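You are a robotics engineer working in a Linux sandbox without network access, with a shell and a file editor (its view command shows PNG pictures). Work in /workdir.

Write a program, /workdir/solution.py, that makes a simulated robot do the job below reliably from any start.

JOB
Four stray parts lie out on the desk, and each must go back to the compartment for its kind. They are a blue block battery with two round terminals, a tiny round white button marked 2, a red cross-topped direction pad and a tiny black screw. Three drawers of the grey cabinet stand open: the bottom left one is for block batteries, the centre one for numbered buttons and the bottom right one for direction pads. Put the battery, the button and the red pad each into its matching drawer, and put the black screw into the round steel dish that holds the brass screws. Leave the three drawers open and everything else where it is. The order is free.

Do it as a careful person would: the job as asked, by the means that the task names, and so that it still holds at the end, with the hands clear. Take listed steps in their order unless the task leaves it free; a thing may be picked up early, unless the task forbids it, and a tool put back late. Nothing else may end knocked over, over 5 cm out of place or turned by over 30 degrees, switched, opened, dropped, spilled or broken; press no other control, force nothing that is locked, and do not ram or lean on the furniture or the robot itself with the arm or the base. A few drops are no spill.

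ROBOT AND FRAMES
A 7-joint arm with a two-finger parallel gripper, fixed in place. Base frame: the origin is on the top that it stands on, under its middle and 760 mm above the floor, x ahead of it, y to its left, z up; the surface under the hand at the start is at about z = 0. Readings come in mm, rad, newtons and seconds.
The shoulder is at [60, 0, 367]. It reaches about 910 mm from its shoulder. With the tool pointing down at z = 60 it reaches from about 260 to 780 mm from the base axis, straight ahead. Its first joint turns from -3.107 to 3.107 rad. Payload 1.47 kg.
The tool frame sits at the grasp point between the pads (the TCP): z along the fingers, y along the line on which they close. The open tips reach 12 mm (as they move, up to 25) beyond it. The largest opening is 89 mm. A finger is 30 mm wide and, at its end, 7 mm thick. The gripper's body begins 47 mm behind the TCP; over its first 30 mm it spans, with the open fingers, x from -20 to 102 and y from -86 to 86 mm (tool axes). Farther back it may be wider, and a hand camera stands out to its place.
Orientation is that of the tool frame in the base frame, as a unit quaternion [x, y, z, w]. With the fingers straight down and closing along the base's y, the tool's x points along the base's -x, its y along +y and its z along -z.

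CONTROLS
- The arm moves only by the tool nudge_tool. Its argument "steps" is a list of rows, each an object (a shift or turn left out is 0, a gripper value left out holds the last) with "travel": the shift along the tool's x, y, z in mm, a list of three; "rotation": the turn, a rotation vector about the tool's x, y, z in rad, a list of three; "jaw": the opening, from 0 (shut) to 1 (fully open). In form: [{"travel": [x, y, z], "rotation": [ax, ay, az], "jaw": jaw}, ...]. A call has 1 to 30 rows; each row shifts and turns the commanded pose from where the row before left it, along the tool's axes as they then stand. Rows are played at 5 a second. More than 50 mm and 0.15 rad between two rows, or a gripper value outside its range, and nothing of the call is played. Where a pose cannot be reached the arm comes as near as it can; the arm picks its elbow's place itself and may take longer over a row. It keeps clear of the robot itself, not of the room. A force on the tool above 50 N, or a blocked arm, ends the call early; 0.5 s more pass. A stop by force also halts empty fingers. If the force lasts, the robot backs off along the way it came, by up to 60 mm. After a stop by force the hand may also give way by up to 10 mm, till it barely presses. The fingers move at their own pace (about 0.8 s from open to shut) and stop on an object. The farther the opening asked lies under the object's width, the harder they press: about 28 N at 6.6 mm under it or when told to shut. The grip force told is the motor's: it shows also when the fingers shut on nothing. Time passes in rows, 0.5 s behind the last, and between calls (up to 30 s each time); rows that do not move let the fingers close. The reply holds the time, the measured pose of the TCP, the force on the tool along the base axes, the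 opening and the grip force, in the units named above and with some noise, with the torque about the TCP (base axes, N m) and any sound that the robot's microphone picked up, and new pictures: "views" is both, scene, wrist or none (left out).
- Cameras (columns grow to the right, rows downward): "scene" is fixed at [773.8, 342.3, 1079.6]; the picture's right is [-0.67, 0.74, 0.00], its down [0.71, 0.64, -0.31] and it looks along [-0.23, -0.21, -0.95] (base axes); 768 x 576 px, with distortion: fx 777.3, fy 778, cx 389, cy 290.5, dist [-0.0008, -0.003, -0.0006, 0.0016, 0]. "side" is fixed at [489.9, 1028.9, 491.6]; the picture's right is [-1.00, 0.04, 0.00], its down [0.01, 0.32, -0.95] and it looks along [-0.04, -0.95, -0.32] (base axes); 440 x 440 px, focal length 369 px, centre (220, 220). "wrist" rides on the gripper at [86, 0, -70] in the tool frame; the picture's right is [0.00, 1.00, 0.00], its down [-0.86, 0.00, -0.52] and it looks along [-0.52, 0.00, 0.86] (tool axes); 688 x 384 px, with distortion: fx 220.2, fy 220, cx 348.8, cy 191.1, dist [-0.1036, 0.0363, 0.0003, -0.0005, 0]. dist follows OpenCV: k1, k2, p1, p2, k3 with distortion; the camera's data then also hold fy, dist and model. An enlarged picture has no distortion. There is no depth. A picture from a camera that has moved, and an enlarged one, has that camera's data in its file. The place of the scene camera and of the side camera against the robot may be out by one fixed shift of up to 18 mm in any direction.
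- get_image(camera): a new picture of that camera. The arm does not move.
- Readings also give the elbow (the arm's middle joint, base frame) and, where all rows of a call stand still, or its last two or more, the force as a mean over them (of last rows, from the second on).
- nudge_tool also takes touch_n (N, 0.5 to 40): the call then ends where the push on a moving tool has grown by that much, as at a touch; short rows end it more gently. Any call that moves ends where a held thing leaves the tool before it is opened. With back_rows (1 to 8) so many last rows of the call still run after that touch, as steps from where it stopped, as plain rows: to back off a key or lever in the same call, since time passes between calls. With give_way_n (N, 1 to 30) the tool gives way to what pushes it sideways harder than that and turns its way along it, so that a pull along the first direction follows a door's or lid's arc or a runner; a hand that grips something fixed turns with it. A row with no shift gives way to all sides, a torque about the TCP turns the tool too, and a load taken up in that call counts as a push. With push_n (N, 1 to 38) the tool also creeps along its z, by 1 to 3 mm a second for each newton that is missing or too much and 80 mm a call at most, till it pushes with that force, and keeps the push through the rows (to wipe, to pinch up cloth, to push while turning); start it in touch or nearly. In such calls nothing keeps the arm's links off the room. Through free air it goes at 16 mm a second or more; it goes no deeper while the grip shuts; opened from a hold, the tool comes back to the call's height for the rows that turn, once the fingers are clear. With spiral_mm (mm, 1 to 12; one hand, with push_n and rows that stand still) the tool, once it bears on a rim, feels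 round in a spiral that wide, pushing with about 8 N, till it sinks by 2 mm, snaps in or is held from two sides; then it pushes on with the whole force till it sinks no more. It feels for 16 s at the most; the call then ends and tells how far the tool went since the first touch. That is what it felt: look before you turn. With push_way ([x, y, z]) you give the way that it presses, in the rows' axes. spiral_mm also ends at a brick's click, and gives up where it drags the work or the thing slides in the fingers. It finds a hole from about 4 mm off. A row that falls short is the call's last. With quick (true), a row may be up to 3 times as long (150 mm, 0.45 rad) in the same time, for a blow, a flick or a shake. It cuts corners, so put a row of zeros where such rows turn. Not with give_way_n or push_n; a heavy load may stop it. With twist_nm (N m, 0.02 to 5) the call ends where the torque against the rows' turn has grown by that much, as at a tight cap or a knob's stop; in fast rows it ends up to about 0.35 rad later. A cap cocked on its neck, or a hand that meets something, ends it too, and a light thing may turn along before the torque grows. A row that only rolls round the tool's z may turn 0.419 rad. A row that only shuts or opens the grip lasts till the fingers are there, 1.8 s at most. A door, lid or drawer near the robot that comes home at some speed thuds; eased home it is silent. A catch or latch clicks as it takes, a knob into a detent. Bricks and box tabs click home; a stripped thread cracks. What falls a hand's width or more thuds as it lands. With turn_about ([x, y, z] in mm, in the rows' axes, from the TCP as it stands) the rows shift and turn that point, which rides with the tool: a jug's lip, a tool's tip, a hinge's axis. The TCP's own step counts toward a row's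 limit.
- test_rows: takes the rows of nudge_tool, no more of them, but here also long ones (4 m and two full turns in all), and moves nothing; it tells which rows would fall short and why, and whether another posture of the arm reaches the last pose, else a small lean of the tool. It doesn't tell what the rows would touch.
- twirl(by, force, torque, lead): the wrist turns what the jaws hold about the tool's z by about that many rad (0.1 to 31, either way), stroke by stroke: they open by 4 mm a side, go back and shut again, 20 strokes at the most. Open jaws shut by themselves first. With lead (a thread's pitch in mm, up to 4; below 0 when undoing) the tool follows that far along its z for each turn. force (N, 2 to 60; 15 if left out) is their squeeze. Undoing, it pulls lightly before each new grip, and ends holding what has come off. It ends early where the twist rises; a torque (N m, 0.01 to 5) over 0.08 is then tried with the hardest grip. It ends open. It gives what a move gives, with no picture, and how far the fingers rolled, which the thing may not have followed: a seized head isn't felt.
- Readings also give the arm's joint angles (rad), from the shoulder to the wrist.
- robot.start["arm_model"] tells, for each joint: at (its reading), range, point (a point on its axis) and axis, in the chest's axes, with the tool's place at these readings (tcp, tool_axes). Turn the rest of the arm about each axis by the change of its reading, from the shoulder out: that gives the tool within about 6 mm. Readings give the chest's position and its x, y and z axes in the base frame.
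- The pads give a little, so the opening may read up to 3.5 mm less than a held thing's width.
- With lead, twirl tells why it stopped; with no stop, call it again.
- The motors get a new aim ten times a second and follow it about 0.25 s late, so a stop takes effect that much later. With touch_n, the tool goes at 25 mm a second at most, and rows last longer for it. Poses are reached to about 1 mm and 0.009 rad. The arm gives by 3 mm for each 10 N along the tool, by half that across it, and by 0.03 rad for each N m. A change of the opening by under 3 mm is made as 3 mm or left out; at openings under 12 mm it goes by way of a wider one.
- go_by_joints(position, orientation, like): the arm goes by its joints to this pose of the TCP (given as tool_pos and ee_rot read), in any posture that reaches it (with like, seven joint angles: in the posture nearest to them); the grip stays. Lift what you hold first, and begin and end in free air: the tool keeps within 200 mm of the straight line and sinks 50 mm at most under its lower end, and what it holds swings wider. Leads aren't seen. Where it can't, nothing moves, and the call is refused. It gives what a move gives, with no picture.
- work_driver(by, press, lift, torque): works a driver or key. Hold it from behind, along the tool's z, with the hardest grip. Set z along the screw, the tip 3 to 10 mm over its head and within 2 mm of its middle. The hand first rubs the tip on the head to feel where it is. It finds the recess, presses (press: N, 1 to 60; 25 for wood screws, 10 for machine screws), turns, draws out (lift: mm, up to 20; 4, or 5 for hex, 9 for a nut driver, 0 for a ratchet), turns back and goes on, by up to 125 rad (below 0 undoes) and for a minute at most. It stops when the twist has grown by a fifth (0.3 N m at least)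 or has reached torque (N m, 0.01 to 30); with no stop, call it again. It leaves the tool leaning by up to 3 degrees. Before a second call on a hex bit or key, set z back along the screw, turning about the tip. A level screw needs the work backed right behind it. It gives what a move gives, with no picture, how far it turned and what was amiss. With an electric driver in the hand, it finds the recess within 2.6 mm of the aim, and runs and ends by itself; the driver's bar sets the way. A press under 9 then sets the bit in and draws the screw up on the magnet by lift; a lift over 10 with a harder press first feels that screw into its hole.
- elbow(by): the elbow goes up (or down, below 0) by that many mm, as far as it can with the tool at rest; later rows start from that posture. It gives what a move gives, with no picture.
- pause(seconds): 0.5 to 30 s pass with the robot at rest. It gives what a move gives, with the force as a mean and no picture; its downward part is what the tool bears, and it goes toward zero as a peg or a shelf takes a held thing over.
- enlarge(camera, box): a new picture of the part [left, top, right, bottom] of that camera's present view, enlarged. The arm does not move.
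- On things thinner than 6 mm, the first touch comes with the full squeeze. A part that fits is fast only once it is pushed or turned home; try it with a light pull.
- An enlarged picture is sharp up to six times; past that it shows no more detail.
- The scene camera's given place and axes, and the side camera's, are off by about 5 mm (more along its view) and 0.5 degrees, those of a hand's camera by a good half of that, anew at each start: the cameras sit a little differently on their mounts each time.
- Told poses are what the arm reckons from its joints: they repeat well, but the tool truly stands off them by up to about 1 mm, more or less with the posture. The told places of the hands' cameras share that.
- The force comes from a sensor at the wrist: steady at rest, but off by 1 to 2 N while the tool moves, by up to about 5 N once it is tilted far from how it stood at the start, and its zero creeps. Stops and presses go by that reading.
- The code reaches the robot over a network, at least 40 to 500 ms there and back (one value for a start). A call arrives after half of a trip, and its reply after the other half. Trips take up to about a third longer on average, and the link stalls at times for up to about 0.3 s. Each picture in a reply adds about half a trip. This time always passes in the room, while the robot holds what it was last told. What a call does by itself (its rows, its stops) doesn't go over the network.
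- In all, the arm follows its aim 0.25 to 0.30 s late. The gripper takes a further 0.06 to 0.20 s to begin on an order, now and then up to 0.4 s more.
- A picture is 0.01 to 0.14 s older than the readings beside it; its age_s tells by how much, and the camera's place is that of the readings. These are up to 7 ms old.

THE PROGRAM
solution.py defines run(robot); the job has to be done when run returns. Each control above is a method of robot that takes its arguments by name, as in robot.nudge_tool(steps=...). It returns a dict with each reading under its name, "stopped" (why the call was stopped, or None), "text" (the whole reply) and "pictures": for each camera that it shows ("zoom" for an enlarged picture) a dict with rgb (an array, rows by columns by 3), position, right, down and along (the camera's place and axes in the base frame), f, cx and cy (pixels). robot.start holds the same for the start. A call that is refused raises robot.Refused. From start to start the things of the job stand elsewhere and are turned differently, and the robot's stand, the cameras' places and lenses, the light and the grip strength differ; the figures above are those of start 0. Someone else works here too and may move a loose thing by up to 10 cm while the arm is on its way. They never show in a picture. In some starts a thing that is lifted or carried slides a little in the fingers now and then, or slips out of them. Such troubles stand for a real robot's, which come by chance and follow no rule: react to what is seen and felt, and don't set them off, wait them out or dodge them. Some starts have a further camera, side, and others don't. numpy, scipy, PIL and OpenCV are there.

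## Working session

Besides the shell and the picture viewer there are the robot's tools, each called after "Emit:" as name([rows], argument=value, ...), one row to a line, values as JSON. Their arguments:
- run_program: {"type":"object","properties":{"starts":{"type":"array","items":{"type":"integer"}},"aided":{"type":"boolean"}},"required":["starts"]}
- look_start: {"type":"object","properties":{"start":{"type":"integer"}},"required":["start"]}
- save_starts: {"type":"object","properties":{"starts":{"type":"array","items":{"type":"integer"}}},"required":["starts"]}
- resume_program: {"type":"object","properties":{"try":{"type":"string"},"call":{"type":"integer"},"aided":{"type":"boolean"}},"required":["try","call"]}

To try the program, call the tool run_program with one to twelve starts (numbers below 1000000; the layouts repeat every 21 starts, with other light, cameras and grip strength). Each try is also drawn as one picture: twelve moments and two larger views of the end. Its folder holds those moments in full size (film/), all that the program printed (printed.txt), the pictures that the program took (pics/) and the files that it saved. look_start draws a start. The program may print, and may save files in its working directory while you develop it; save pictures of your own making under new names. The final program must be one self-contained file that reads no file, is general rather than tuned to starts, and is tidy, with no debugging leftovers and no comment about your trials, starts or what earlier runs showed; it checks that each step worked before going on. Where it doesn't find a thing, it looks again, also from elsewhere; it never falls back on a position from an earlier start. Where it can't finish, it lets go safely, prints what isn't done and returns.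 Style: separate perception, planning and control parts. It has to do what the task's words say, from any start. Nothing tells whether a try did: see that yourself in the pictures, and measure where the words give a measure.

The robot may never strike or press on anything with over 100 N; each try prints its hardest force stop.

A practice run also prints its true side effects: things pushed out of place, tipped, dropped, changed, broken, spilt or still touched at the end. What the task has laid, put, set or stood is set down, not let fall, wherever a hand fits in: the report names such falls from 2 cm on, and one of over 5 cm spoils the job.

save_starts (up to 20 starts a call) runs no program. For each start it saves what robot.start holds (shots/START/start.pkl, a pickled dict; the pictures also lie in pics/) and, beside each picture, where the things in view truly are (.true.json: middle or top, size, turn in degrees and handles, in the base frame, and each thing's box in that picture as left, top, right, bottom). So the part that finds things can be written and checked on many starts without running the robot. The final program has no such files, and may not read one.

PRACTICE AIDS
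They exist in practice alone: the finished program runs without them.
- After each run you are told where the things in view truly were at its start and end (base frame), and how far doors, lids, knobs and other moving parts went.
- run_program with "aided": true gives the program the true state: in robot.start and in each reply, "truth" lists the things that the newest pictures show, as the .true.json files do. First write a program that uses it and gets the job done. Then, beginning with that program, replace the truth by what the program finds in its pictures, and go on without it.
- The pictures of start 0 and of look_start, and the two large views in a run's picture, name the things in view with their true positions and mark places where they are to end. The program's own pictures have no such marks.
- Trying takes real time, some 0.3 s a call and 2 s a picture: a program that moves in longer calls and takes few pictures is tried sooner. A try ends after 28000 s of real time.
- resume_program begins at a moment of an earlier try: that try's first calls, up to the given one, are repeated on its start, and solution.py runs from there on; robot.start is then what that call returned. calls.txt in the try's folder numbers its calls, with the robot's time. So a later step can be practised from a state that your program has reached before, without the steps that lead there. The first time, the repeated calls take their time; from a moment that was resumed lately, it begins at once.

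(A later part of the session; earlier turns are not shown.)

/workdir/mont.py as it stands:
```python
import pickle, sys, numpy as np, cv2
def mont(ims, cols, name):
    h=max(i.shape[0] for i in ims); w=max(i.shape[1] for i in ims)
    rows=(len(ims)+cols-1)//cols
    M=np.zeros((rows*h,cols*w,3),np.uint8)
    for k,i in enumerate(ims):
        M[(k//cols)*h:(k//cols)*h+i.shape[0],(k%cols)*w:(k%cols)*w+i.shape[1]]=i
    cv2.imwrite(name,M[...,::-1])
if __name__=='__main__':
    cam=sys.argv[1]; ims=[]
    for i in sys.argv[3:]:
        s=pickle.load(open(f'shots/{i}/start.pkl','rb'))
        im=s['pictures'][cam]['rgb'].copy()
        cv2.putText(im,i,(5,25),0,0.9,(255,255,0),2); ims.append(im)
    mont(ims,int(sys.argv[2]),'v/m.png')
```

View /workdir/runs/041_start117/film.png

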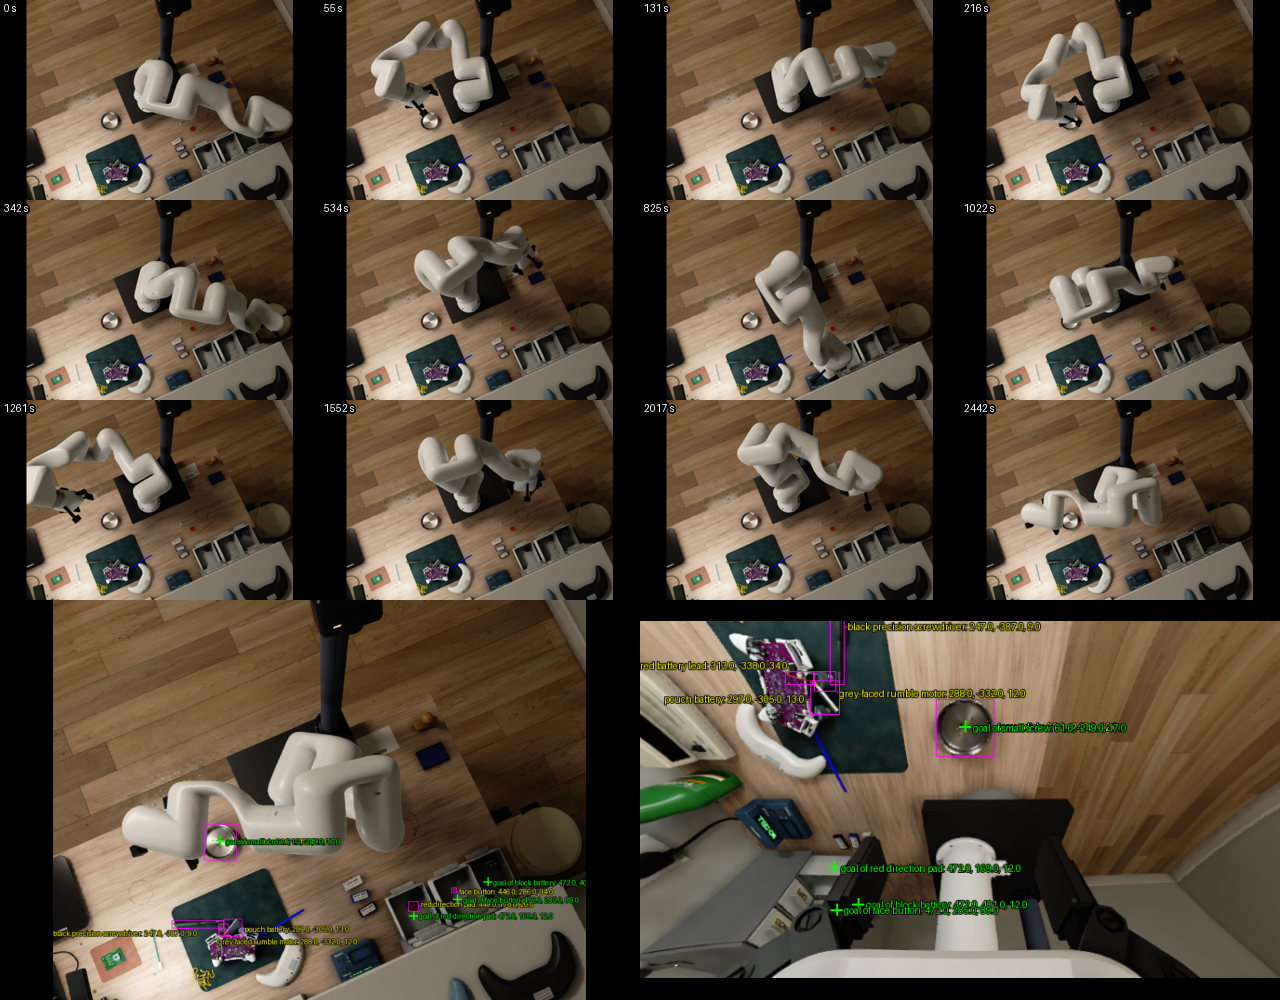

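```bash
cd /workdir && ls runs/041_start117 | head; head -c 5000 runs/041_start117/calls.txt; cat lg.sh; cat lib.py | head -60
```

```text
calls.txt
film
film.png
pics
printed.txt
solution.py
1 2.9 s nudge_tool
2 8.8 s go_by_joints
3 8.9 s enlarge
4 9.5 s enlarge
5 14.9 s test_rows
6 19.1 s nudge_tool
7 23.3 s nudge_tool
8 23.4 s enlarge
9 23.5 s enlarge
10 25.7 s test_rows
11 28.3 s nudge_tool
12 28.4 s enlarge
13 30.2 s test_rows
14 33.8 s nudge_tool
15 33.8 s enlarge
16 36.0 s test_rows
17 39.2 s nudge_tool
18 39.3 s enlarge
19 41.7 s test_rows
20 43.3 s nudge_tool
21 48.3 s nudge_tool
22 53.1 s nudge_tool
23 54.7 s nudge_tool
24 54.7 s enlarge
25 61.7 s test_rows
26 61.8 s test_rows
27 61.9 s test_rows
28 66.4 s nudge_tool
29 67.6 s nudge_tool
30 69.8 s nudge_tool
31 72.3 s go_by_joints
32 73.1 s test_rows
33 79.3 s nudge_tool
34 79.3 s enlarge
35 81.6 s test_rows
36 88.0 s nudge_tool
37 94.4 s nudge_tool
38 94.4 s enlarge
39 96.7 s test_rows
40 103.1 s nudge_tool
41 109.5 s nudge_tool
42 109.6 s enlarge
43 111.4 s test_rows
44 115.0 s nudge_tool
45 115.1 s enlarge
46 124.5 s test_rows
47 125.9 s nudge_tool
48 131.4 s nudge_tool
49 137.0 s nudge_tool
50 138.6 s nudge_tool
51 138.7 s enlarge
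52 141.9 s nudge_tool
53 144.1 s nudge_tool
54 145.2 s nudge_tool
55 146.8 s nudge_tool
56 147.6 s nudge_tool
57 149.5 s nudge_tool
58 150.6 s test_rows
59 152.2 s nudge_tool
60 158.7 s nudge_tool
61 165.3 s nudge_tool
62 165.4 s enlarge
63 166.7 s test_rows
64 167.9 s nudge_tool
65 168.0 s enlarge
66 169.7 s test_rows
67 173.3 s nudge_tool
68 173.4 s enlarge
69 175.4 s test_rows
70 177.4 s nudge_tool
71 177.4 s enlarge
72 179.3 s test_rows
73 181.9 s nudge_tool
74 182.0 s enlarge
75 183.9 s test_rows
76 186.9 s nudge_tool
77 186.9 s enlarge
78 188.9 s test_rows
79 192.1 s nudge_tool
80 192.2 s enlarge
81 194.8 s test_rows
82 196.4 s nudge_tool
83 200.8 s nudge_tool
84 205.0 s nudge_tool
85 206.6 s nudge_tool
86 206.7 s enlarge
87 215.7 s test_rows
88 217.3 s nudge_tool
89 218.9 s nudge_tool
90 223.1 s nudge_tool
91 226.7 s nudge_tool
92 228.2 s nudge_tool
93 229.8 s nudge_tool
94 231.9 s go_by_joints
95 232.7 s test_rows
96 235.8 s nudge_tool
97 239.6 s nudge_tool
98 239.7 s enlarge
99 242.0 s test_rows
100 245.8 s nudge_tool
101 249.0 s nudge_tool
102 250.0 s go_by_joints
103 250.7 s test_rows
104 257.1 s nudge_tool
105 257.2 s enlarge
106 259.7 s test_rows
107 261.3 s nudge_tool
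108 266.2 s nudge_tool
109 271.2 s nudge_tool
110 276.2 s nudge_tool
111 281.2 s nudge_tool
112 281.3 s enlarge
113 282.7 s test_rows
114 285.4 s nudge_tool
115 285.5 s enlarge
116 287.6 s test_rows
117 292.0 s nudge_tool
118 292.1 s enlarge
119 294.1 s test_rows
120 298.3 s nudge_tool
121 298.4 s enlarge
122 300.0 s test_rows
123 303.2 s nudge_tool
124 306.4 s nudge_tool
125 306.5 s enlarge
126 308.3 s test_rows
127 308.4 s test_rows
128 308.4 s test_rows
129 309.2 s test_rows
130 309.3 s test_rows
131 309.4 s test_rows
132 310.1 s test_rows
133 310.2 s test_rows
134 310.2 s test_rows
135 311.0 s test_rows
136 317.6 s nudge_tool
137 324.2 s nudge_tool
138 324.3 s enlarge
139 326.0 s test_rows
140 329.5 s nudge_tool
141 329.6 s enlarge
142 331.2 s test_rows
143 333.8 s nudge_tool
144 336.3 s go_by_joints
145 336.9 s test_rows
146 340.1 s nudge_tool
147 340.1 s enlarge
148 341.6 s test_rows
149 344.7 s nudge_tool
150 345.9 s go_by_joints
151 346.8 s test_rows
152 350.0 s nudge_tool
153 350.0 s enlarge
154 351.5 s test_rows
155 354.9 s nudge_tool
156 354.9 s enlarge
157 356.7 s test_rows
158 359.3 s nudge_tool
159 359.4 s enlarge
160 361.2 s test_rows
161 363.8 s nudge_tool
162 363.9 s enlarge
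163 365.8 s test_rows
164 369.6 s nudge_tool
165 369.7 s enlarge
166 371.6 s test_rows
167 374.6 s nudge_tool
168 374.6 s enlarge
169 377.2 s test_rows
170 378.8 s nudge_tool
171 382.8 s nudge_tool
172 386.8 s nudge_tool
173 388.4 s nudge_tool
174 388.4 s enlarge
175 395.1 s test_rows
176 395.2 s test_rows
177 395.2 s test_rows
178 396.8 s test_rows
179 398.4 s nudge_tool
180 400.0 s nudge_tool
181 404.4 s nudge_tool
182 408.4 s nudge_tool
183 410.0 s nudge_tool
184 411.9 s go_by_joints
185 412.6 s test_rows
186 415.5 s nudge_tool
187 419.3 s nudge_tool
188 419.4 s enlarge
189 421.6 s test_rows
190 425.4 s nudge_tool
191 428.4 s nudge_tool
192 429.4 s go_by_joints
193 430.1 s test_rows
194 436.5 s nudge_tool
195 436.6 s enlarge
196 438.7 s test_rows
197 440.3 s nudge_tool
198 445.3 s nudge_tool
199 450.3 s nudge_tool
200 455.4 s nudge_tool
201 460.4 s nudge_tool
202 460.4 s enlarge
203 461.9 s test_rows
204 464.6 s nudge_tool
205 464.7 s enlarge
206 466.7 s test_rows
207 470.6 s nudge_tool
208 470.7 s enlarge
209 472.5 s test_rows
210 476.3 s nudge_tool
211 476.3 s enlarge
212 478.1 s test_rows
213 481.3 s nudge_tool
214 484.5 s nudge_tool
215 484.6 s enlarge
216 486.3 s test_rows
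217 486.4 s test_rows
218 486.4 s test_rows
219 487.2 s test_rows
220 487.3 s test_rows
221 487.4 s test_rows
222 488.1 s test_rows
223 488.2 s test_rows
224 488.2 s test_rows
225 489.1 s test_rows
226 489.1 s test_rows
227 489.2 s test_rows
228 490.0 s test_rows
229 495.6 s nudge_tool
230 501.2 s nudge_tool
231 501.2 s enlarge
232 503.1 s test_rows
233 507.2 s nu#!/bin/bash
# lg.sh RUN [grep -v pattern]
d=$(python3 -c "
import glob,sys
a,_,b='$1'.partition('.');print(glob.glob('/workdir/runs/%03d_start%s'%(int(a),b or '*'))[0])")
grep -v "${2:-^$}" $d/log.txt | sed -e 's/  */ /g; s/\[ /[/g' | cut -c1-${3:-220}
import pickle,glob,sys,time,numpy as np,cv2
for f in('a_models','b_perception','c_planning','d_control','e_job'): exec(open(f'/workdir/src/{f}.py').read())
from mont import mont
import truth
np.set_printoptions(suppress=True,precision=2,linewidth=220)
def rundir(n):
    a,_,b=str(n).partition('.');return glob.glob('/workdir/runs/%03d_start%s'%(int(a),b or '*'))[0]
def start_of(n): return int(rundir(n).split('start')[1].split('_')[0])
def load(n):
    L=pickle.load(open(rundir(n)+'/L.pkl','rb'))
    for e in L['log']:
        v=View.__new__(View);v.__dict__.update(e['view']);e['v']=v
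    L['start']=start_of(n)
    d,o,u,_=truth.layout(L['start']%21);L['truth']=d;L['tcab']=Cabinet(np.r_[o,0],np.arctan2(u[1],u[0]))
    return L
def label(im,t):
    im=np.ascontiguousarray(im).copy();cv2.putText(im,str(t),(5,22),0,0.7,(255,255,0),2);return im
if __name__=='__main__':
    L=load(sys.argv[1]);ids=[int(a) for a in sys.argv[2:]]
    mont([label(L['log'][i]['v'].rgb,f"{i} {L['log'][i]['tag']}") for i in ids],2 if len(ids)<9 else 3,'v/m.png')
def desk_until(L,i):
    cab=Cabinet(*L['log'][i]['cab']);desk=DeskMap(Cabinet(*next(e['cab'] for e in L['log'] if e['cab'])),L['white'])
    for e in L['log'][:i+1]:
        if e['tag'] not in('find_cabinet','look_at_fingers'): desk.add(e['v'])
    return cab,desk
ARM=ArmModel(pickle.load(open('/workdir/shots/13/start.pkl','rb')))
```

```bash
cd /workdir && cat src/c_planning.py
```

```text
# ======================================================================================================
# Planning
# ======================================================================================================

# Clearances kept in free travel, in the order of Room.gaps: furniture, desk, loose things, reach.
EMPTY_MARGINS = np.array([20.0, 70.0, 20.0, 0.0])
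LOADED_MARGINS = np.array([16.0, 26.0, 9.0, 0.0])
HOVER, HANDLE_APPROACH, HANDLE_OPENING = 65.0, 45.0, 80.0
# The most that a part's centre may sink once it is let go, even if it then topples.
LONGEST_DROP = 46.0
# How much a tilted grasp is shunned, per rad: tilted fingertips ride up over a thing as low as the screw.
TILT_COST = {"battery": 4.0, "button": 60.0, "pad": 60.0, "screw": 250.0}
# How far a part may lean as it is let go, in rad. The flat ones settle by themselves; a battery is set down
# squarely on a face, unless the arm cannot reach so.
LEANS = {"battery": (0.07, 0.4), "button": (0.7,), "pad": (0.7,), "screw": (0.7,)}


def box_gap(positions, axes, own, others):
    """Least separation of boxes on posed frames from axis-aligned boxes; below zero where they overlap."""
    own_axes = axes.transpose(0, 2, 1)
    crossed = np.cross(own_axes[:, :, None], np.eye(3)).reshape(-1, 9, 3) + 1e-6
    normals = unit(np.concatenate([np.broadcast_to(np.eye(3), axes.shape), own_axes, crossed], axis=1))
    own_middle = (normals @ positions[:, :, None] + normals @ axes @ own.mean(1).T).astype(np.float32)
    own_reach = (np.abs(normals @ axes) @ (own[:, 1] - own[:, 0]).T / 2).astype(np.float32)
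    gaps = []
    for low, high in others:
        middle, reach = (normals @ (low + high) / 2).astype(np.float32), np.abs(normals) @ (high - low) / 2
        apart = np.abs(own_middle - middle[..., None]) - own_reach - reach.astype(np.float32)[..., None]
        gaps.append(apart.max(1).min(1))
    return np.min(gaps, axis=0)


def evolve(cost, low, high, samples, seeds, rounds):
    """Minimise a cost within bounds from many starting points; gives the ends reached, the best first.

    Each start takes random steps, whose spread it shapes after the best of its last steps.
    """
    random, low, high = np.random.default_rng(0), np.array(low, float), np.array(high, float)
    values = random.uniform(low, high, (samples, len(low)))
    costs = cost(values)
    keep = np.argsort(costs)[:seeds]
    values, costs, each = values[keep], costs[keep], np.arange(seeds)
    spreads = np.tile(np.diag((0.08 * (high - low)) ** 2), (seeds, 1, 1))
    for _ in range(rounds):
        shapes = np.linalg.cholesky(spreads + 1e-9 * np.eye(len(low)))
        steps = random.normal(size=(seeds, 16, len(low))) @ shapes.swapaxes(1, 2)
        trials = np.clip(values[:, None] + steps, low, high)
        trial_costs = cost(trials.reshape(-1, len(low))).reshape(seeds, -1)
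        ranks = trial_costs.argsort(1)
        good = np.take_along_axis(trials - values[:, None], ranks[:, :4, None], 1)
        spreads = 0.6 * spreads + 0.1 * good.swapaxes(1, 2) @ good
        better = trial_costs[each, ranks[:, 0]] < costs
        values[better], costs[better] = trials[each, ranks[:, 0]][better], trial_costs[each, ranks[:, 0]][better]
    order = np.argsort(costs)
    return values[order], costs[order]


def shortfall(values, wanted):
    return np.maximum(wanted - values, 0.0)


def distinct(items, stance_of):
    """Items in their order, without those whose stance is much like an earlier one."""
    kept = []
    for item in items:
        differences = [stance_of(item) - stance_of(other) for other in kept]
        if all(np.linalg.norm(d[:3]) + 100 * np.abs(wrap(d[3:])).sum() > 25 for d in differences):
            kept.append(item)
    return kept


@dataclass
class Load:
    """A held part: its size, and its centre and axes in the tool frame (one set, or one for each stance)."""
    size: tuple
    centre: np.ndarray
    axes: np.ndarray

    def posed(self, stances):
        axes = attitude(stances)
        return stances[..., :3] + (axes @ self.centre[..., None])[..., 0], axes @ self.axes


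@dataclass(frozen=True)
class Purchase:
    """Where the pads lie on a part: how far down from its top, and how far to one side of its middle."""
    bite: float = 19.0
    offset: float = 0.0
    cost: float = 0.0


@dataclass
class Grasp:
    """A way to take a part. It is `square` when the pads meet the part's faces, and not its edges."""
    part: Part
    purchase: Purchase
    stance: np.ndarray
    width: float
    load: Load
    square: bool
    cost: float = 0.0

    @property
    def opening(self):
        return self.width + 16.0

    @property
    def release_opening(self):
        return max(self.width + 7.0, 13.0)

    @property
    def hover(self):
        return shifted(self.stance, -HOVER * attitude(self.stance)[:, 2])


@dataclass
class Release:
    """Where to let go of a part.

    From `stance` the part would `drop` at the most, and the floor lies `height` lower. The hand may feel
    its way down by `sink` without meeting the place's contents, and should end `hang` over the floor.
    """
    grasp: Grasp
    stance: np.ndarray
    drop: float
    height: float
    sink: float
    hang: float
    cost: float


@dataclass
class Route:
    """Stances joined by straight legs: out of where the hand is, then across to the way in at the goal."""
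    way_out: np.ndarray
    way_in: np.ndarray

    @property
    def stances(self):
        return np.vstack([self.way_out, self.way_in])

    def with_descent(self, depth):
        """The route with a straight descent from its end as the way in."""
        return Route(self.stances[:-1], np.array([self.way_in[-1], shifted(self.way_in[-1], -depth * UP)]))


@lru_cache
def hand_shape(opening):
    boxes = hand_boxes(opening)
    return boxes, np.concatenate([box_edge_points(boxes[:2], 6.0), box_edge_points(boxes[2:], 45.0)])


@dataclass
class Room:
    """All that the hand has to keep clear of. The drawer `hollow` may be entered, and `held` taken by its handle."""
    arm: ArmModel
    cabinet: Cabinet
    clutter: tuple = ()
    hollow: tuple = None
    held: tuple = None

    def gaps(self, stances, opening, load=None):
        """For each stance the clearance from furniture, desk and loose things, and the slack in reach."""
        cabinet = self.cabinet
        furniture = np.concatenate([cabinet.boxes(self.hollow, self.held), cabinet.keep_out()])
        bodies = [(stances[:, :3], attitude(stances), *hand_shape(round(opening)))]
        if load is not None:
            block = np.array([[-0.5], [0.5]])[None] * load.size
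            bodies.append((*load.posed(stances), block, box_edge_points(block, 6.0)))
        gaps = np.full((len(stances), 4), 200.0)
        for positions, axes, boxes, outline in bodies:
            points = positions[:, None] + outline @ axes.transpose(0, 2, 1)
            fixed = np.minimum(box_gap(positions, axes, boxes, STAND),
                               box_gap(cabinet.to_local(positions), cabinet.axes.T @ axes, boxes, furniture))
            gaps[:, :2] = np.minimum(gaps[:, :2], np.c_[fixed, points[..., 2].min(1)])
            low = gaps[:, 1] < 150
            for clutter in self.clutter:
                gaps[low, 2] = np.minimum(gaps[low, 2], clutter.gap(points[low]).min(1))
        gaps[:, 3] = self.arm.slack(stances)
        return gaps

    def least_gaps(self, starts, ends, opening, load=None, count=12):
        """The least clearances on straight legs between stances."""
        stances = np.linspace(starts, ends, count + 1, axis=1)[:, 1:]
        return self.gaps(stances.reshape(-1, 6), opening, load).reshape(len(starts), count, 4).min(1)


def plan_looks(room, lens, here, targets, eye, opening, leeway=40.0):
    """Stances that show the targets to the hand's camera from near the place `eye`, the best first."""
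    cabinet, hand = room.cabinet, hand_boxes(opening)[:13] + np.array([[-4.0], [4.0]])
    walls = cabinet.boxes(room.hollow) + np.array([[1.0], [-1.0]])

    def stances(values):
        return shifted(values, -attitude(values) @ lens.position)

    def cost(values):
        poses = stances(values)
        in_tool = (targets - poses[:, None, :3]) @ attitude(poses)
        in_camera = (in_tool - lens.position) @ lens.axes
        beyond = np.abs(in_camera[..., :2]) / np.maximum(in_camera[..., 2:], 20.0) - (1.2, 0.72)
        hidden = (sight_blocked(lens.position, in_tool, hand) | sight_blocked(values[:, None, :3], targets, STAND)
                  | sight_blocked(cabinet.to_local(values[:, None, :3]), cabinet.to_local(targets), walls))
        unsafe = shortfall(room.gaps(poses, opening), EMPTY_MARGINS + (8, 8, 8, 22)) @ (6, 6, 2, 4)
        return (unsafe + 150 * hidden.mean(1) + 400 * np.maximum(beyond, 0).sum(-1).mean(1)
                + 20 * (np.linalg.norm(values[:, :3] - eye, axis=1) / leeway) ** 2 + 20 * np.abs(values[:, 4])
                + 8 * np.abs(values[:, 5]) + 3 * np.abs(wrap(values[:, 3] - here[3])))

    reach = np.array([120.0, 120.0, 120.0, np.pi, 0.5, 0.9])
    middle = np.r_[eye, here[3], 0.0, 0.0]
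    poses = stances(evolve(cost, middle - reach, middle + reach, samples=1200, seeds=10, rounds=18)[0])
    safe = (room.gaps(poses, opening) > (12, 40, -50, 0)).all(1)
    return distinct(poses[safe], lambda stance: stance)


def purchases(part):
    """A part may also be held off its middle: to keep clear of things, or to let a battery reach further down."""
    if part.is_toppled:
        return [Purchase(), Purchase(offset=-24.0, cost=5.0), Purchase(offset=24.0, cost=5.0)]
    shallow = [Purchase(bite=11.0, cost=5.0)] if part.kind == "battery" else []
    return [Purchase(), *shallow, Purchase(offset=-8.0, cost=12.0), Purchase(offset=8.0, cost=12.0)]


def make_grasp(part, purchase, azimuth, tilt):
    """The grasp that lays the pads on the upper part of a part, with the tool turned and tilted so."""
    turn = 0.0 if part.is_round else wrap(azimuth - part.yaw)
    quarters = round(turn / (np.pi / 2))
    square = abs(turn - quarters * np.pi / 2) < 0.2
    if square:
        width, size, yaw = part.size[1 - quarters % 2], part.size, azimuth - quarters * np.pi / 2
    else:
        width = round(abs(np.sin(turn)) * part.size[0] + abs(np.cos(turn)) * part.size[1])
        size, yaw = (2 * part.radius, width, part.size[2]), azimuth
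    stance = np.array([0.0, 0.0, 0.0, azimuth, 0.0, tilt])
    axes = attitude(stance)
    pad = np.array([(x, 0.0, fingertip(width) - z) for x in np.linspace(-15.5, 15.5, 17) for z in range(30)]) @ axes.T
    bite, lowest = min(part.size[2] - TIP_HEIGHT[part.kind], purchase.bite), pad[:, 2].min()
    bearing = pad[:, 2] < lowest + (bite / 3 if part.kind == "screw" else bite)
    stance[:3] = part.centre + purchase.offset * heading(azimuth) - pad[bearing].mean(0)
    stance[2] = part.floor + part.size[2] - bite - lowest
    load = Load(size, (part.centre - stance[:3]) @ axes, axes.T @ yaw_matrix(yaw))
    return Grasp(part, purchase, stance, width, load, square)


def plan_grasps(room, part, failed=()):
    """The grasps of a part that keep clear of the furniture, the best first and those like `failed` ones last."""
    is_battery, by_opening = part.kind == "battery", {}
    tilts = range(-50, 81, 5) if is_battery else [0, -5, 5, -10, 10, -20, 20, -35, 35, -41, 41]
    for purchase, turn, tilt in product(purchases(part), range(0, 360, 15), tilts):
        if purchase.offset == 0 or (turn % (180 if part.is_toppled else 90) if is_battery else tilt) == 0:
            grasp = make_grasp(part, purchase, part.yaw + np.radians(turn), np.radians(tilt))
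            by_opening.setdefault(grasp.opening, []).append(grasp)
    feasible = []
    for opening, grasps in by_opening.items():
        stances = np.array([grasp.stance for grasp in grasps])
        gaps = room.least_gaps(np.array([grasp.hover for grasp in grasps]), stances, opening, count=5)
        turns = (stances[:, 3] - part.yaw) * (not part.is_round)
        askew = np.abs(wrap(4 * turns)) / 4 + np.abs(np.sin(turns)) * (part.kind == "screw")
        repeats = sum(np.abs(wrap(stances[:, 3:] - stance[3:])).sum(1) < 0.3 for stance in failed)
        costs = (shortfall(gaps, (9, 0, 6, 25)) @ (3, 0, 2, 0.3) + shortfall(gaps[:, 2], -3) + 8 * repeats
                 + room.arm.wrist(stances)[1] + 20 * askew + TILT_COST[part.kind] * np.abs(stances[:, 5]))
        feasible += [replace(grasp, cost=cost + grasp.purchase.cost) for grasp, cost, gap in zip(grasps, costs, gaps)
                     if gap[0] > 3 and gap[1] > -0.5 and gap[3] > 2]
    return sorted(feasible, key=lambda grasp: grasp.cost)


def plan_handle_grips(room, drawer, pushed_in):
    """Stances that hold a drawer's handle by its ends and stay clear while it slides in so far, the best first."""
    cabinet, grips = room.cabinet, []
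    now = cabinet.pushed_in.get(drawer, 0.0)
    sliding = replace(room, cabinet=cabinet.with_push(drawer, max(now, pushed_in) + 12), held=drawer)
    handle = np.array([cabinet.front(drawer) + 3, drawer[0] * DRAWER_PITCH, drawer[1] * ROW_PITCH + HANDLE_HEIGHT])
    tips = box_corners(hand_boxes(2 * HANDLE_HALF)[:2]).reshape(-1, 3)
    for tilt in np.radians(np.r_[35:86:5, -35:-86:-5]):
        stance = np.array([0.0, 0.0, 0.0, cabinet.yaw + np.pi * (tilt > 0), 0.0, tilt])
        corners = tips @ attitude(stance).T @ cabinet.axes
        foremost = corners[corners[:, 0].argmin()] * [1, 0, 1]
        stance[:3] = cabinet.to_base(handle - foremost + 14.0 * (abs(tilt) / (np.pi / 2)) ** 3 * UP)
        ends = [shifted(stance, away * cabinet.outward) for away in (now - pushed_in, HANDLE_APPROACH)]
        gaps = sliding.least_gaps(np.array([stance, stance]), np.array(ends), HANDLE_OPENING, count=6).min(0)
        if (gaps > (4, 12, 2, 2)).all():
            grips.append((shortfall(gaps, (12, 25, 15, 30)) @ (3, 1, 2, 0.5) + 10 * abs(abs(tilt) - 1.1), stance))
    return [stance for _, stance in sorted(grips, key=lambda grip: grip[0])]


def plan_releases(room, place, grasps, lean):
    """Ways to set a part down in a place with one of its grasps, leaning by up to `lean`, the best first.

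    A part that is held by its edges may turn in the fingers, so it does not go into a drawer.
    """
    room, groups = replace(room, hollow=place.drawer, clutter=(place.contents,)), {}
    for grasp in grasps:
        if grasp.square or place.drawer is None:
            group = groups.setdefault((grasp.width, grasp.square, grasp.purchase), {})
            group.setdefault(round(grasp.stance[5], 2), grasp)
    releases = []
    for best_by_tilt in islice(groups.values(), 4):
        holds = sorted((hold for grasp in best_by_tilt.values() for hold in level_holds(grasp, place)),
                       key=lambda hold: hold[0])
        releases += search_releases(room, place, holds, lean)
    return distinct(sorted(releases, key=lambda release: release.cost), lambda release: release.stance)


def level_holds(grasp, place):
    """Tilts at which a held part is level, as (tilt, grasp, cost). A toppled battery may be stood up again."""
    part, tilt = grasp.part, grasp.stance[5]
    yield tilt, grasp, grasp.cost + 15 * (part.is_toppled and place.name == "desk")
    if part.is_toppled and grasp.square and grasp.width < max(part.size):
        for upright in (tilt - np.pi / 2, tilt + np.pi / 2):
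            if abs(upright) < 1.45:
                yield upright, grasp, grasp.cost + 5


def search_releases(room, place, holds, lean):
    """Optimise where to let go, over holds of one kind given as (tilt when level, grasp, cost)."""
    level_tilts, grasps, hold_costs = zip(*holds)
    centres, axes = (np.array([getattr(grasp.load, name) for grasp in grasps]) for name in ("centre", "axes"))
    size, opening, floor = grasps[0].load.size, grasps[0].release_opening, place.centre[2]
    tips = box_corners(hand_boxes(grasps[0].width)[:2]).reshape(-1, 3)

    def posed(values):
        """The stances and loads, how high the parts hang, and how far their centres could drop."""
        hold = values[:, 6].astype(int)
        load = Load(size, centres[hold], axes[hold])
        stances = np.c_[np.zeros((len(values), 3)), values[:, 3:5], values[:, 5] + np.take(level_tilts, hold)]
        middle, turn = load.posed(stances)
        half_height = np.abs(turn[:, 2]) @ size / 2
        lowest = np.minimum(middle[:, 2] - half_height, (attitude(stances)[:, 2] @ tips.T).min(1))
        stances[:, :2] = (place.spot(values[:, :2]) - middle)[:, :2]
        stances[:, 2] = floor + values[:, 2] - lowest
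        height = stances[:, 2] + middle[:, 2] - floor
        return stances, load, height - half_height, height - min(size) / 2

    def cost(values):
        stances, load, hang, drop = posed(values)
        gaps = room.gaps(stances, opening, load)
        return (shortfall(gaps, (7, 0, 4, 2)) @ (3, 0, 2.5, 2) + shortfall(gaps, (4.5, 0, 1.5, 30)) @ (6, 0, 6, 0.08)
                + 0.6 * hang + 0.5 * np.maximum(hang - 16, 0) + 4 * np.maximum(drop - LONGEST_DROP + 1, 0)
                + 8 * np.abs(values[:, 4:6]).sum(1) + np.take(hold_costs, values[:, 6].astype(int))
                + np.linalg.norm(values[:, :2] / place.half, axis=1))

    values, costs = evolve(cost, [*-place.half, 0, -np.pi, -lean, -lean, 0],
                           [*place.half, LONGEST_DROP, np.pi, lean, lean, len(holds) - 1e-6], 6000, 28, 50)
    stances, _, _, drops = posed(values)
    releases = []
    for stance, drop, value, total in zip(stances, drops, values, costs):
        grasp, depths = grasps[int(value[6])], np.arange(0.0, value[2] + 4)
        gaps = room.gaps(shifted(np.tile(stance, (len(depths), 1)), -depths[:, None] * UP), opening, grasp.load)
        free = np.logical_and.accumulate((gaps[:, 2] > 1) & (gaps[:, 3] > -2))
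        if free[0] and gaps[0, 0] > 4 and gaps[0, 3] > 0 and drop <= LONGEST_DROP:
            deepest = depths[np.logical_and.accumulate(free & (gaps[:, 0] > 0))][-1]
            releases.append(Release(grasp, stance, drop, value[2], depths[free][-1], value[2] - deepest, total))
    return releases


def hidden_share(lens, stance, centre):
    """How much of a dish's outline around a centre the robot's stand hides from the hand's camera at a stance."""
    outline = centre + DISH_FLOOR_RADIUS * heading(np.arange(16) * np.pi / 8)
    return sight_blocked(stance[:3] + attitude(stance) @ lens.position, outline, STAND).mean()


def leg_costs(starts, ends, load):
    """Length of straight legs; a load makes the high ones dear, for it should never have far to fall."""
    change = ends - starts
    lengths = np.linalg.norm(change[..., :3], axis=-1) + 100 * np.abs(change[..., 3:]).sum(-1)
    if load is not None:
        lengths = lengths * (1 + np.maximum((starts + ends)[..., 2] / 2 - 50, 0) / 30)
    return lengths + 15 * (lengths > 0)


def escapes(room, stance, opening, load, margins):
    """Ways from a stance out to free air, as an array of four stances each, and their costs."""
    back, outward = -attitude(stance)[:, 2], room.cabinet.outward
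    radial = unit((stance[:3] - room.arm.shoulder) * [1, 1, 0])
    stages = ([0 * UP, 35 * back, 80 * back, 55 * outward + 12 * UP, 120 * outward + 15 * UP,
               *(55 * UP + 12 * heading(room.cabinet.yaw + np.arange(6) * np.pi / 3))],
              [rise * UP for rise in (0, 12, 22, 32, 45, 60, 80, 120, 170, 240)],
              [away * outward for away in (0, 50, 100, 160, 240)] + [70 * radial, -70 * radial])
    least = np.minimum(room.gaps(stance[None], opening, load)[0] - (1, 0.5, 2, 1), (3, margins[1], 1, 0))
    ways, costs = stance[None, None], np.zeros(1)
    for shifts in stages:
        ways = np.array([np.vstack([way, shifted(way[-1], shift)]) for way in ways for shift in shifts])
        gaps = room.least_gaps(ways[:, -2], ways[:, -1], opening, load, 10)
        dragged = np.linalg.norm(ways[:, -1, :2] - stance[:2], axis=1) * (ways[:, -2] == stance).all(1)
        costs = (np.repeat(costs, len(shifts)) + leg_costs(ways[:, -2], ways[:, -1], load)
                 + shortfall(gaps, margins) @ (25, 0, 15, 0) + 2 * dragged * (load is not None))
        fit = (gaps >= least).all(1)
        ways, costs = ways[fit], costs[fit]
    order = np.argsort(costs)
    order = order[(room.gaps(ways[order, -1], opening, load) >= margins).all(1)]
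    _, first = np.unique(ways[order, -1, :3] // 25, axis=0, return_index=True)
    keep = order[np.sort(first)][:60]
    return ways[keep], costs[keep]


def plan_routes(room, start, goal, opening, load=None):
    """Routes between two stances, the best first. Halfway they may bulge in or out, and stand the tool upright."""
    margins = EMPTY_MARGINS if load is None else LOADED_MARGINS
    goal = np.r_[goal[:3], start[3] + wrap(goal[3] - start[3]), goal[4:]]
    (outs, out_costs), (ins, in_costs) = (escapes(room, end, opening, load, margins) for end in (start, goal))
    other_way = np.array([0, 0, 0, -2 * np.pi * np.sign(goal[3] - start[3]), 0, 0])
    levellings = 1 + (min(abs(start[5]), abs(goal[5])) > 0.3)
    options = np.indices((len(outs), len(ins), 2, 3, levellings)).reshape(5, -1).T
    first, last = outs[options[:, 0], -1], ins[options[:, 1], -1] + options[:, 2:3] * other_way
    middle = (first + last) / 2
    radii = [np.linalg.norm(stances[:, :2] - room.arm.shoulder[:2], axis=1) for stances in (first, last, middle)]
    bulge = np.choose(options[:, 3], [0.0, (radii[0] + radii[1]) / 2 - radii[2] + 30, -90.0])
    middle[:, :2] += bulge[:, None] * unit(middle[:, :2] - room.arm.shoulder[:2])
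    middle[:, 5] *= 1 - options[:, 4]
    costs = (out_costs[options[:, 0]] + in_costs[options[:, 1]] + 20 * (options[:, 3] > 0)
             + leg_costs(first, middle, load) + leg_costs(middle, last, load))
    order = np.argsort(costs)
    order = order[room.arm.slack(middle[order]) > 0] if len(order) else order
    for batch in np.split(order, [10, 60, *range(200, 5000, 200)])[:-1]:
        for starts, ends in ((first, middle), (middle, last)):
            if len(batch):
                batch = batch[crossable(room, starts[batch], ends[batch], opening, load, margins)]
        for index in batch:
            leaving, entering, spin, *detour = options[index]
            way_out = np.vstack([outs[leaving], middle[index]]) if any(detour) else outs[leaving]
            yield Route(without_repeats(way_out), without_repeats(ins[entering, ::-1] + spin * other_way))


def without_repeats(stances):
    return stances[np.r_[True, np.diff(stances, axis=0).any(1)]]


def crossable(room, starts, ends, opening, load, margins):
    """Which legs keep the margins, and never take a load over a drawer that is not its own."""
    fit = (room.least_gaps(starts, ends, opening, load, 10) >= margins).all(1)
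    if load is not None:
        x, y, _ = np.moveaxis(room.cabinet.to_local(load.posed(np.linspace(starts, ends, 12).reshape(-1, 6))[0]), -1, 0)
        for drawer in set(DRAWER_OF.values()) - {room.hollow}:
            over = (x < room.cabinet.front(drawer) + 12) & (np.abs(y - drawer[0] * DRAWER_PITCH) < DRAWER_HALF)
            fit &= ~over.reshape(12, -1).any(0)
    return fit
```

```bash
cd /workdir && cat src/d_control.py; cat src/z_debug.py
```

```text
# ======================================================================================================
# Control
# ======================================================================================================

# Longest row in mm: in free travel, with a part in the fingers, in tight places, and feeling for a surface.
BRISK, GENTLE, CAUTIOUS, CREEPING = 42.0, 24.0, 6.0, 1.0
TEST_ROW, MM_PER_RAD = 330.0, 300.0
ROWS_PER_CALL = 30
# Fingers that shut further than this hold nothing.
EMPTY_OPENING = 1.8


class Hand:
    """The arm with its gripper and camera. The azimuth in `stance` counts on past a full turn."""

    def __init__(self, robot):
        self.robot = robot
        self.stance, self.held_width = np.zeros(6), None
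        self.note(robot.start, 0.0)
        self.first_picture = robot.start["pictures"]["wrist"]
        camera, axes = View(self.first_picture), attitude(self.stance)
        self.lens = Lens((camera.position - self.stance[:3]) @ axes, axes.T @ camera.axes)
        self.mount_error = np.zeros(3)

    @property
    def is_contorted(self):
        """Whether the elbow has drifted far to one side, or the wrist has turned over."""
        return abs(self.joints[2]) > 0.9 or abs(self.joints[4]) > 1.9 or self.joints[5] < -0.4

    def call(self, control, **arguments):
        try:
            return getattr(self.robot, control)(**arguments)
        except self.robot.Refused as refusal:
            raise Trouble(f"the robot refused {control}: {refusal}") from refusal

    def note(self, reply, azimuth):
        self.stance = to_stance(reply["tool_pos"], Rotation.from_quat(reply["ee_rot"]).as_matrix())
        self.stance[3] = azimuth + wrap(self.stance[3] - azimuth)
        self.opening, self.grip_force, self.joints = reply["width"], reply["gripper_force"], reply["joint angles"]

    def rows(self, stances):
        """Rows that lead from the present stance through the given ones."""
        stances = np.vstack([self.stance, stances])
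        axes = attitude(stances)
        travels = (np.diff(stances[:, :3], axis=0)[:, None] @ axes[:-1])[:, 0]
        turns = Rotation.from_matrix(axes[:-1].transpose(0, 2, 1) @ axes[1:]).as_rotvec()
        return [{"travel": travel.tolist(), "rotation": turn.tolist()} for travel, turn in zip(travels, turns)]

    def aligned(self, stances):
        """Stances shifted by whole turns so that the first of them continues the present azimuth."""
        stances = np.array(stances, float, ndmin=2)
        stances[:, 3] += 2 * np.pi * round((self.stance[3] - stances[0, 3]) / (2 * np.pi))
        return stances

    def can_follow(self, *paths):
        """Whether the arm reaches every stance along paths that follow on from one another."""
        stances = [self.stance]
        for path in paths:
            path = np.array(path, float, ndmin=2)
            path[:, 3] += 2 * np.pi * round((stances[-1][3] - path[0, 3]) / (2 * np.pi))
            for goal in path:
                pieces = int(np.ceil(leg_size(stances[-1], goal) / TEST_ROW - 0.01))
                stances += list(np.linspace(stances[-1], goal, pieces + 1)[1:])
        if len(stances) == 1:
            return True
        try:
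            return not self.call("test_rows", steps=self.rows(stances[1:])).get("would fall short")
        except Trouble:
            return False

    def move(self, goal, pace=BRISK, touch=None, **options):
        """Go straight to a stance; with `touch` (N), stop at a contact and tell whether there was one."""
        if touch is not None:
            options["touch_n"] = touch
        origin, size = self.stance, leg_size(self.stance, goal)
        if size < 0.8:
            return False
        rows_needed = size / pace * (1.0 if touch else np.pi / 2)
        calls = int(np.ceil(rows_needed / (ROWS_PER_CALL - 2)))
        for end in np.linspace(origin, goal, calls + 1)[1:]:
            shares = np.linspace(0, 1, int(rows_needed / calls) + (2 if touch else 4))[1:, None]
            shares = shares if touch else (1 - np.cos(np.pi * shares)) / 2
            reply = self.call("nudge_tool", steps=self.rows(self.stance + shares * (end - self.stance)), **options)
            self.note(reply, end[3])
            if self.check_hold(reply):
                return self.move(goal, pace, touch, **options)
            if reply["stopped"] and touch and "force" in reply["stopped"]:
                return True
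            if reply["stopped"]:
                raise Trouble(f"the arm was stopped ({reply['stopped']})")
            if leg_size(self.stance, end) > 12 and "give_way_n" not in options:
                raise FellShort("the arm did not get where it was sent")
        return False

    def check_hold(self, reply):
        """Make sure that a part is still held; tells whether the arm stopped only because it turned in the fingers."""
        if self.held_width is None:
            return False
        gave_way, earlier = "left the tool" in (reply["stopped"] or ""), self.held_width
        if gave_way:
            self.shut()
        if self.opening < EMPTY_OPENING:
            self.held_width = None
            raise Dropped("the part slipped out of the fingers")
        self.held_width = self.opening
        return gave_way and self.opening < earlier - 1.0

    def follow(self, stances, pace=BRISK):
        """Go along a path that begins where the hand is."""
        for goal in self.aligned(stances)[1:]:
            self.move(goal, pace)

    def retrace(self, trail):
        """Go back through stances that were passed, the last first."""
        for goal in trail[::-1]:
            self.move(goal, GENTLE)

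    def jump(self, stance, joints):
        """Go to a stance by the joints, in the posture nearest to the given one; failing that, roll the tool first."""
        goal = {"position": stance[:3].tolist(), "like": list(joints),
                "orientation": Rotation.from_matrix(attitude(stance)).as_quat().tolist()}
        try:
            reply = self.call("go_by_joints", **goal)
        except Trouble:
            roll = [{"rotation": [0.0, 0.0, 0.7 * (joints[6] - self.joints[6]) / ROWS_PER_CALL]}] * ROWS_PER_CALL
            self.note(self.call("nudge_tool", steps=roll), stance[3])
            reply = self.call("go_by_joints", **goal)
        self.note(reply, stance[3])
        if reply["stopped"]:
            raise Trouble(f"the arm was stopped ({reply['stopped']})")

    def open(self, opening):
        self.held_width = None
        if abs(opening - self.opening) > 1.5 or self.grip_force > 5:
            self.note(self.call("nudge_tool", steps=[{"jaw": min(opening / MAX_OPENING, 1.0)}]), self.stance[3])

    def shut(self, **options):
        self.note(self.call("nudge_tool", steps=[{"jaw": 0.0}], **options), self.stance[3])

    def grip(self, narrowest, widest, **options):
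        """Shut the fingers, and make sure that they stopped on something of about the width expected."""
        self.shut(**options)
        if not max(narrowest - 5.0, EMPTY_OPENING) < self.opening < widest + 4.0:
            raise Trouble(f"the fingers closed to {self.opening:.1f} mm instead of {widest:.0f} mm")
        self.held_width = self.opening

    def look(self, points=None):
        """An enlarged picture from the hand's camera that frames the given points, or all that it sees."""
        axes = attitude(self.stance)
        camera_axes = dict(zip(("right", "down", "along"), (axes @ self.lens.axes).T))
        whole = View({**self.first_picture, **camera_axes, "position": self.stance[:3] + axes @ self.lens.position})
        middle, half = whole.size / 2, whole.size / 2
        if points is not None:
            pixels = np.clip(whole.project(points), 0, whole.size)
            half = half * np.clip((np.ptp(pixels, axis=0) / whole.size).max(), 1 / 6, 1.0)
            middle = np.clip((pixels.min(0) + pixels.max(0)) / 2, half, whole.size - half)
        frame = np.clip(np.r_[middle - half, middle + half], 0, np.tile(whole.size, 2))
        picture = self.call("enlarge", camera="wrist", box=frame.tolist())["pictures"]["zoom"]
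        view = View(picture, None, self.mount_error)
        axes = view.axes @ self.lens.axes.T
        view.tool = (view.told_position - axes @ self.lens.position, axes, self.opening)
        return view

    def look_at_fingers(self):
        tips = hand_boxes(self.opening)[:4] + np.array([[-6.0], [6.0]])
        return self.look(box_corners(tips[:2]).reshape(-1, 3) @ attitude(self.stance).T + self.stance[:3])


def leg_size(start, goal):
    """Length of a leg in mm, or its turn in the same measure if that is more."""
    return max(np.linalg.norm(goal[:3] - start[:3]), MM_PER_RAD * np.abs(goal[3:] - start[3:]).sum())


# ---------------- debug harness
import pickle, time, sys, traceback
np.set_printoptions(suppress=True, precision=1, linewidth=220)
LOG = []; TRUE = []
def D(*a):
    with open('log.txt', 'a') as f: print(*a, file=f)
_look = Hand.look
def look(self, points=None):
    v = _look(self, points)
    names = [f.name for f in traceback.extract_stack()[-6:-1] if f.name not in ('look', 'look_at', 'w', 'run', '_run', 'front_view')]
    LOG.append(dict(tag=names[-1], view=dict(v.__dict__), stance=self.stance.copy(), cab=JOB.cabinet and (JOB.cabinet.origin, JOB.cabinet.yaw, JOB.cabinet.pushed_in)))
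    D('LOOK', len(LOG) - 1, names[-1], 'f %.0f' % v.focal[0], 'eye', (JOB.cabinet.to_local(v.position) if JOB.cabinet else v.position).round(), np.degrees(self.stance[3:]).round())
    return v
Hand.look = look
def short(r):
    if isinstance(r, Part): return 'Part(%s %s yaw %.0f h %.0f q %.2f)' % (r.kind, r.centre[:2], np.degrees(r.yaw) % 180, r.size[2], r.quality)
    if isinstance(r, Cabinet): return 'Cab(%s %.2f)' % (r.origin[:2], np.degrees(r.yaw))
    if isinstance(r, Release): return 'Rel(b%.0f o%.0f w %.0f gtilt %.0f gcost %.0f at %s %s drop %.0f h %.0f sink %.0f hang %.0f cost %.0f)' % (r.grasp.purchase.bite, r.grasp.purchase.offset, r.grasp.width, np.degrees(r.grasp.stance[5]), r.grasp.cost, JOB.cabinet.to_local(r.grasp.load.posed(r.stance)[0]).round(), np.degrees(r.stance[3:] - [JOB.cabinet.yaw, 0, 0]).round(), r.drop, r.height, r.sink, r.hang, r.cost)
    if isinstance(r, Route): return 'Route(%s)' % [JOB.cabinet.to_local(s[:3]).round().astype(int).tolist() for s in r.stances]
    if isinstance(r, Place): return 'Place(%s)' % r.centre
    if isinstance(r, (list, tuple)): return '[' + ', '.join(short(x) for x in r[:4]) + ']'
    if isinstance(r, float): return '%.2f' % r
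    return str(r)[:80]
def wrapit(owner, name, skip_empty=False):
    f = owner[name] if isinstance(owner, dict) else getattr(owner, name)
    def w(*a, **k):
        t = time.process_time(); r = f(*a, **k)
        if not (skip_empty and not r): D('  ', name, short(r), '%.1fs' % (time.process_time() - t))
        return r
    if isinstance(owner, dict): owner[name] = w
    else: setattr(owner, name, w)
for n in ('guess_cabinet', 'fit_cabinet', 'measure_mount_error', 'measure_push', 'measure_dish', 'brass_area', 'newcomer_area', 'measure_white'): wrapit(globals(), n)
for n in ('find_parts', 'find_dishes'): wrapit(globals(), n, True)
for n in ('plan_transfer', 'look_again', 'straighten'): wrapit(Job, n)
class Spy:
    def __init__(s, r): s.r = r; s.start = r.start; s.Refused = r.Refused
    def __getattr__(s, n):
        def call(**k):
            try: r = getattr(s.r, n)(**k)
            except s.Refused as e: D('    REFUSED', n, e); raise
            for t in r.get('truth') or []: TRUE.append((len(LOG), t))
            s.n = s.__dict__.get('n', 0) + 1
            if n == 'test_rows':
                if r.get('would fall short'): D('    test_rows', len(k['steps']), str(r['would fall short'])[:300])
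            elif n != 'enlarge':
                D('    #%d' % s.n, n[:5], len(k.get('steps', [])), k.get('touch_n', ''), (JOB.cabinet.to_local(r['tool_pos']) if JOB.cabinet else np.array(r['tool_pos'])), 'w', r['width'], 'F', np.array(r['force']), 'q', np.array(r['joint angles']), (r['stopped'] or '')[:90], r.get('sound') or '')
            return r
        return call
_run = run
_init = Job.__init__
def init(self, robot):
    global JOB
    JOB = self; _init(self, robot)
Job.__init__ = init
_print = print
def print(*a, **k):
    _print(*a, **k)
    if 'file' not in k: D('PRINT', *a)
def run(robot):
    try: _run(Spy(robot))
    except Exception: _print(traceback.format_exc()[-1500:])
    finally:
        pickle.dump(dict(log=LOG, true=TRUE, white=JOB.white, mount=JOB.hand.mount_error, cab=JOB.cabinet and (JOB.cabinet.origin, JOB.cabinet.yaw), desk=JOB.desk and JOB.desk.filled), open('L.pkl', 'wb'))
        _print('cpu %.0f' % time.process_time())
```

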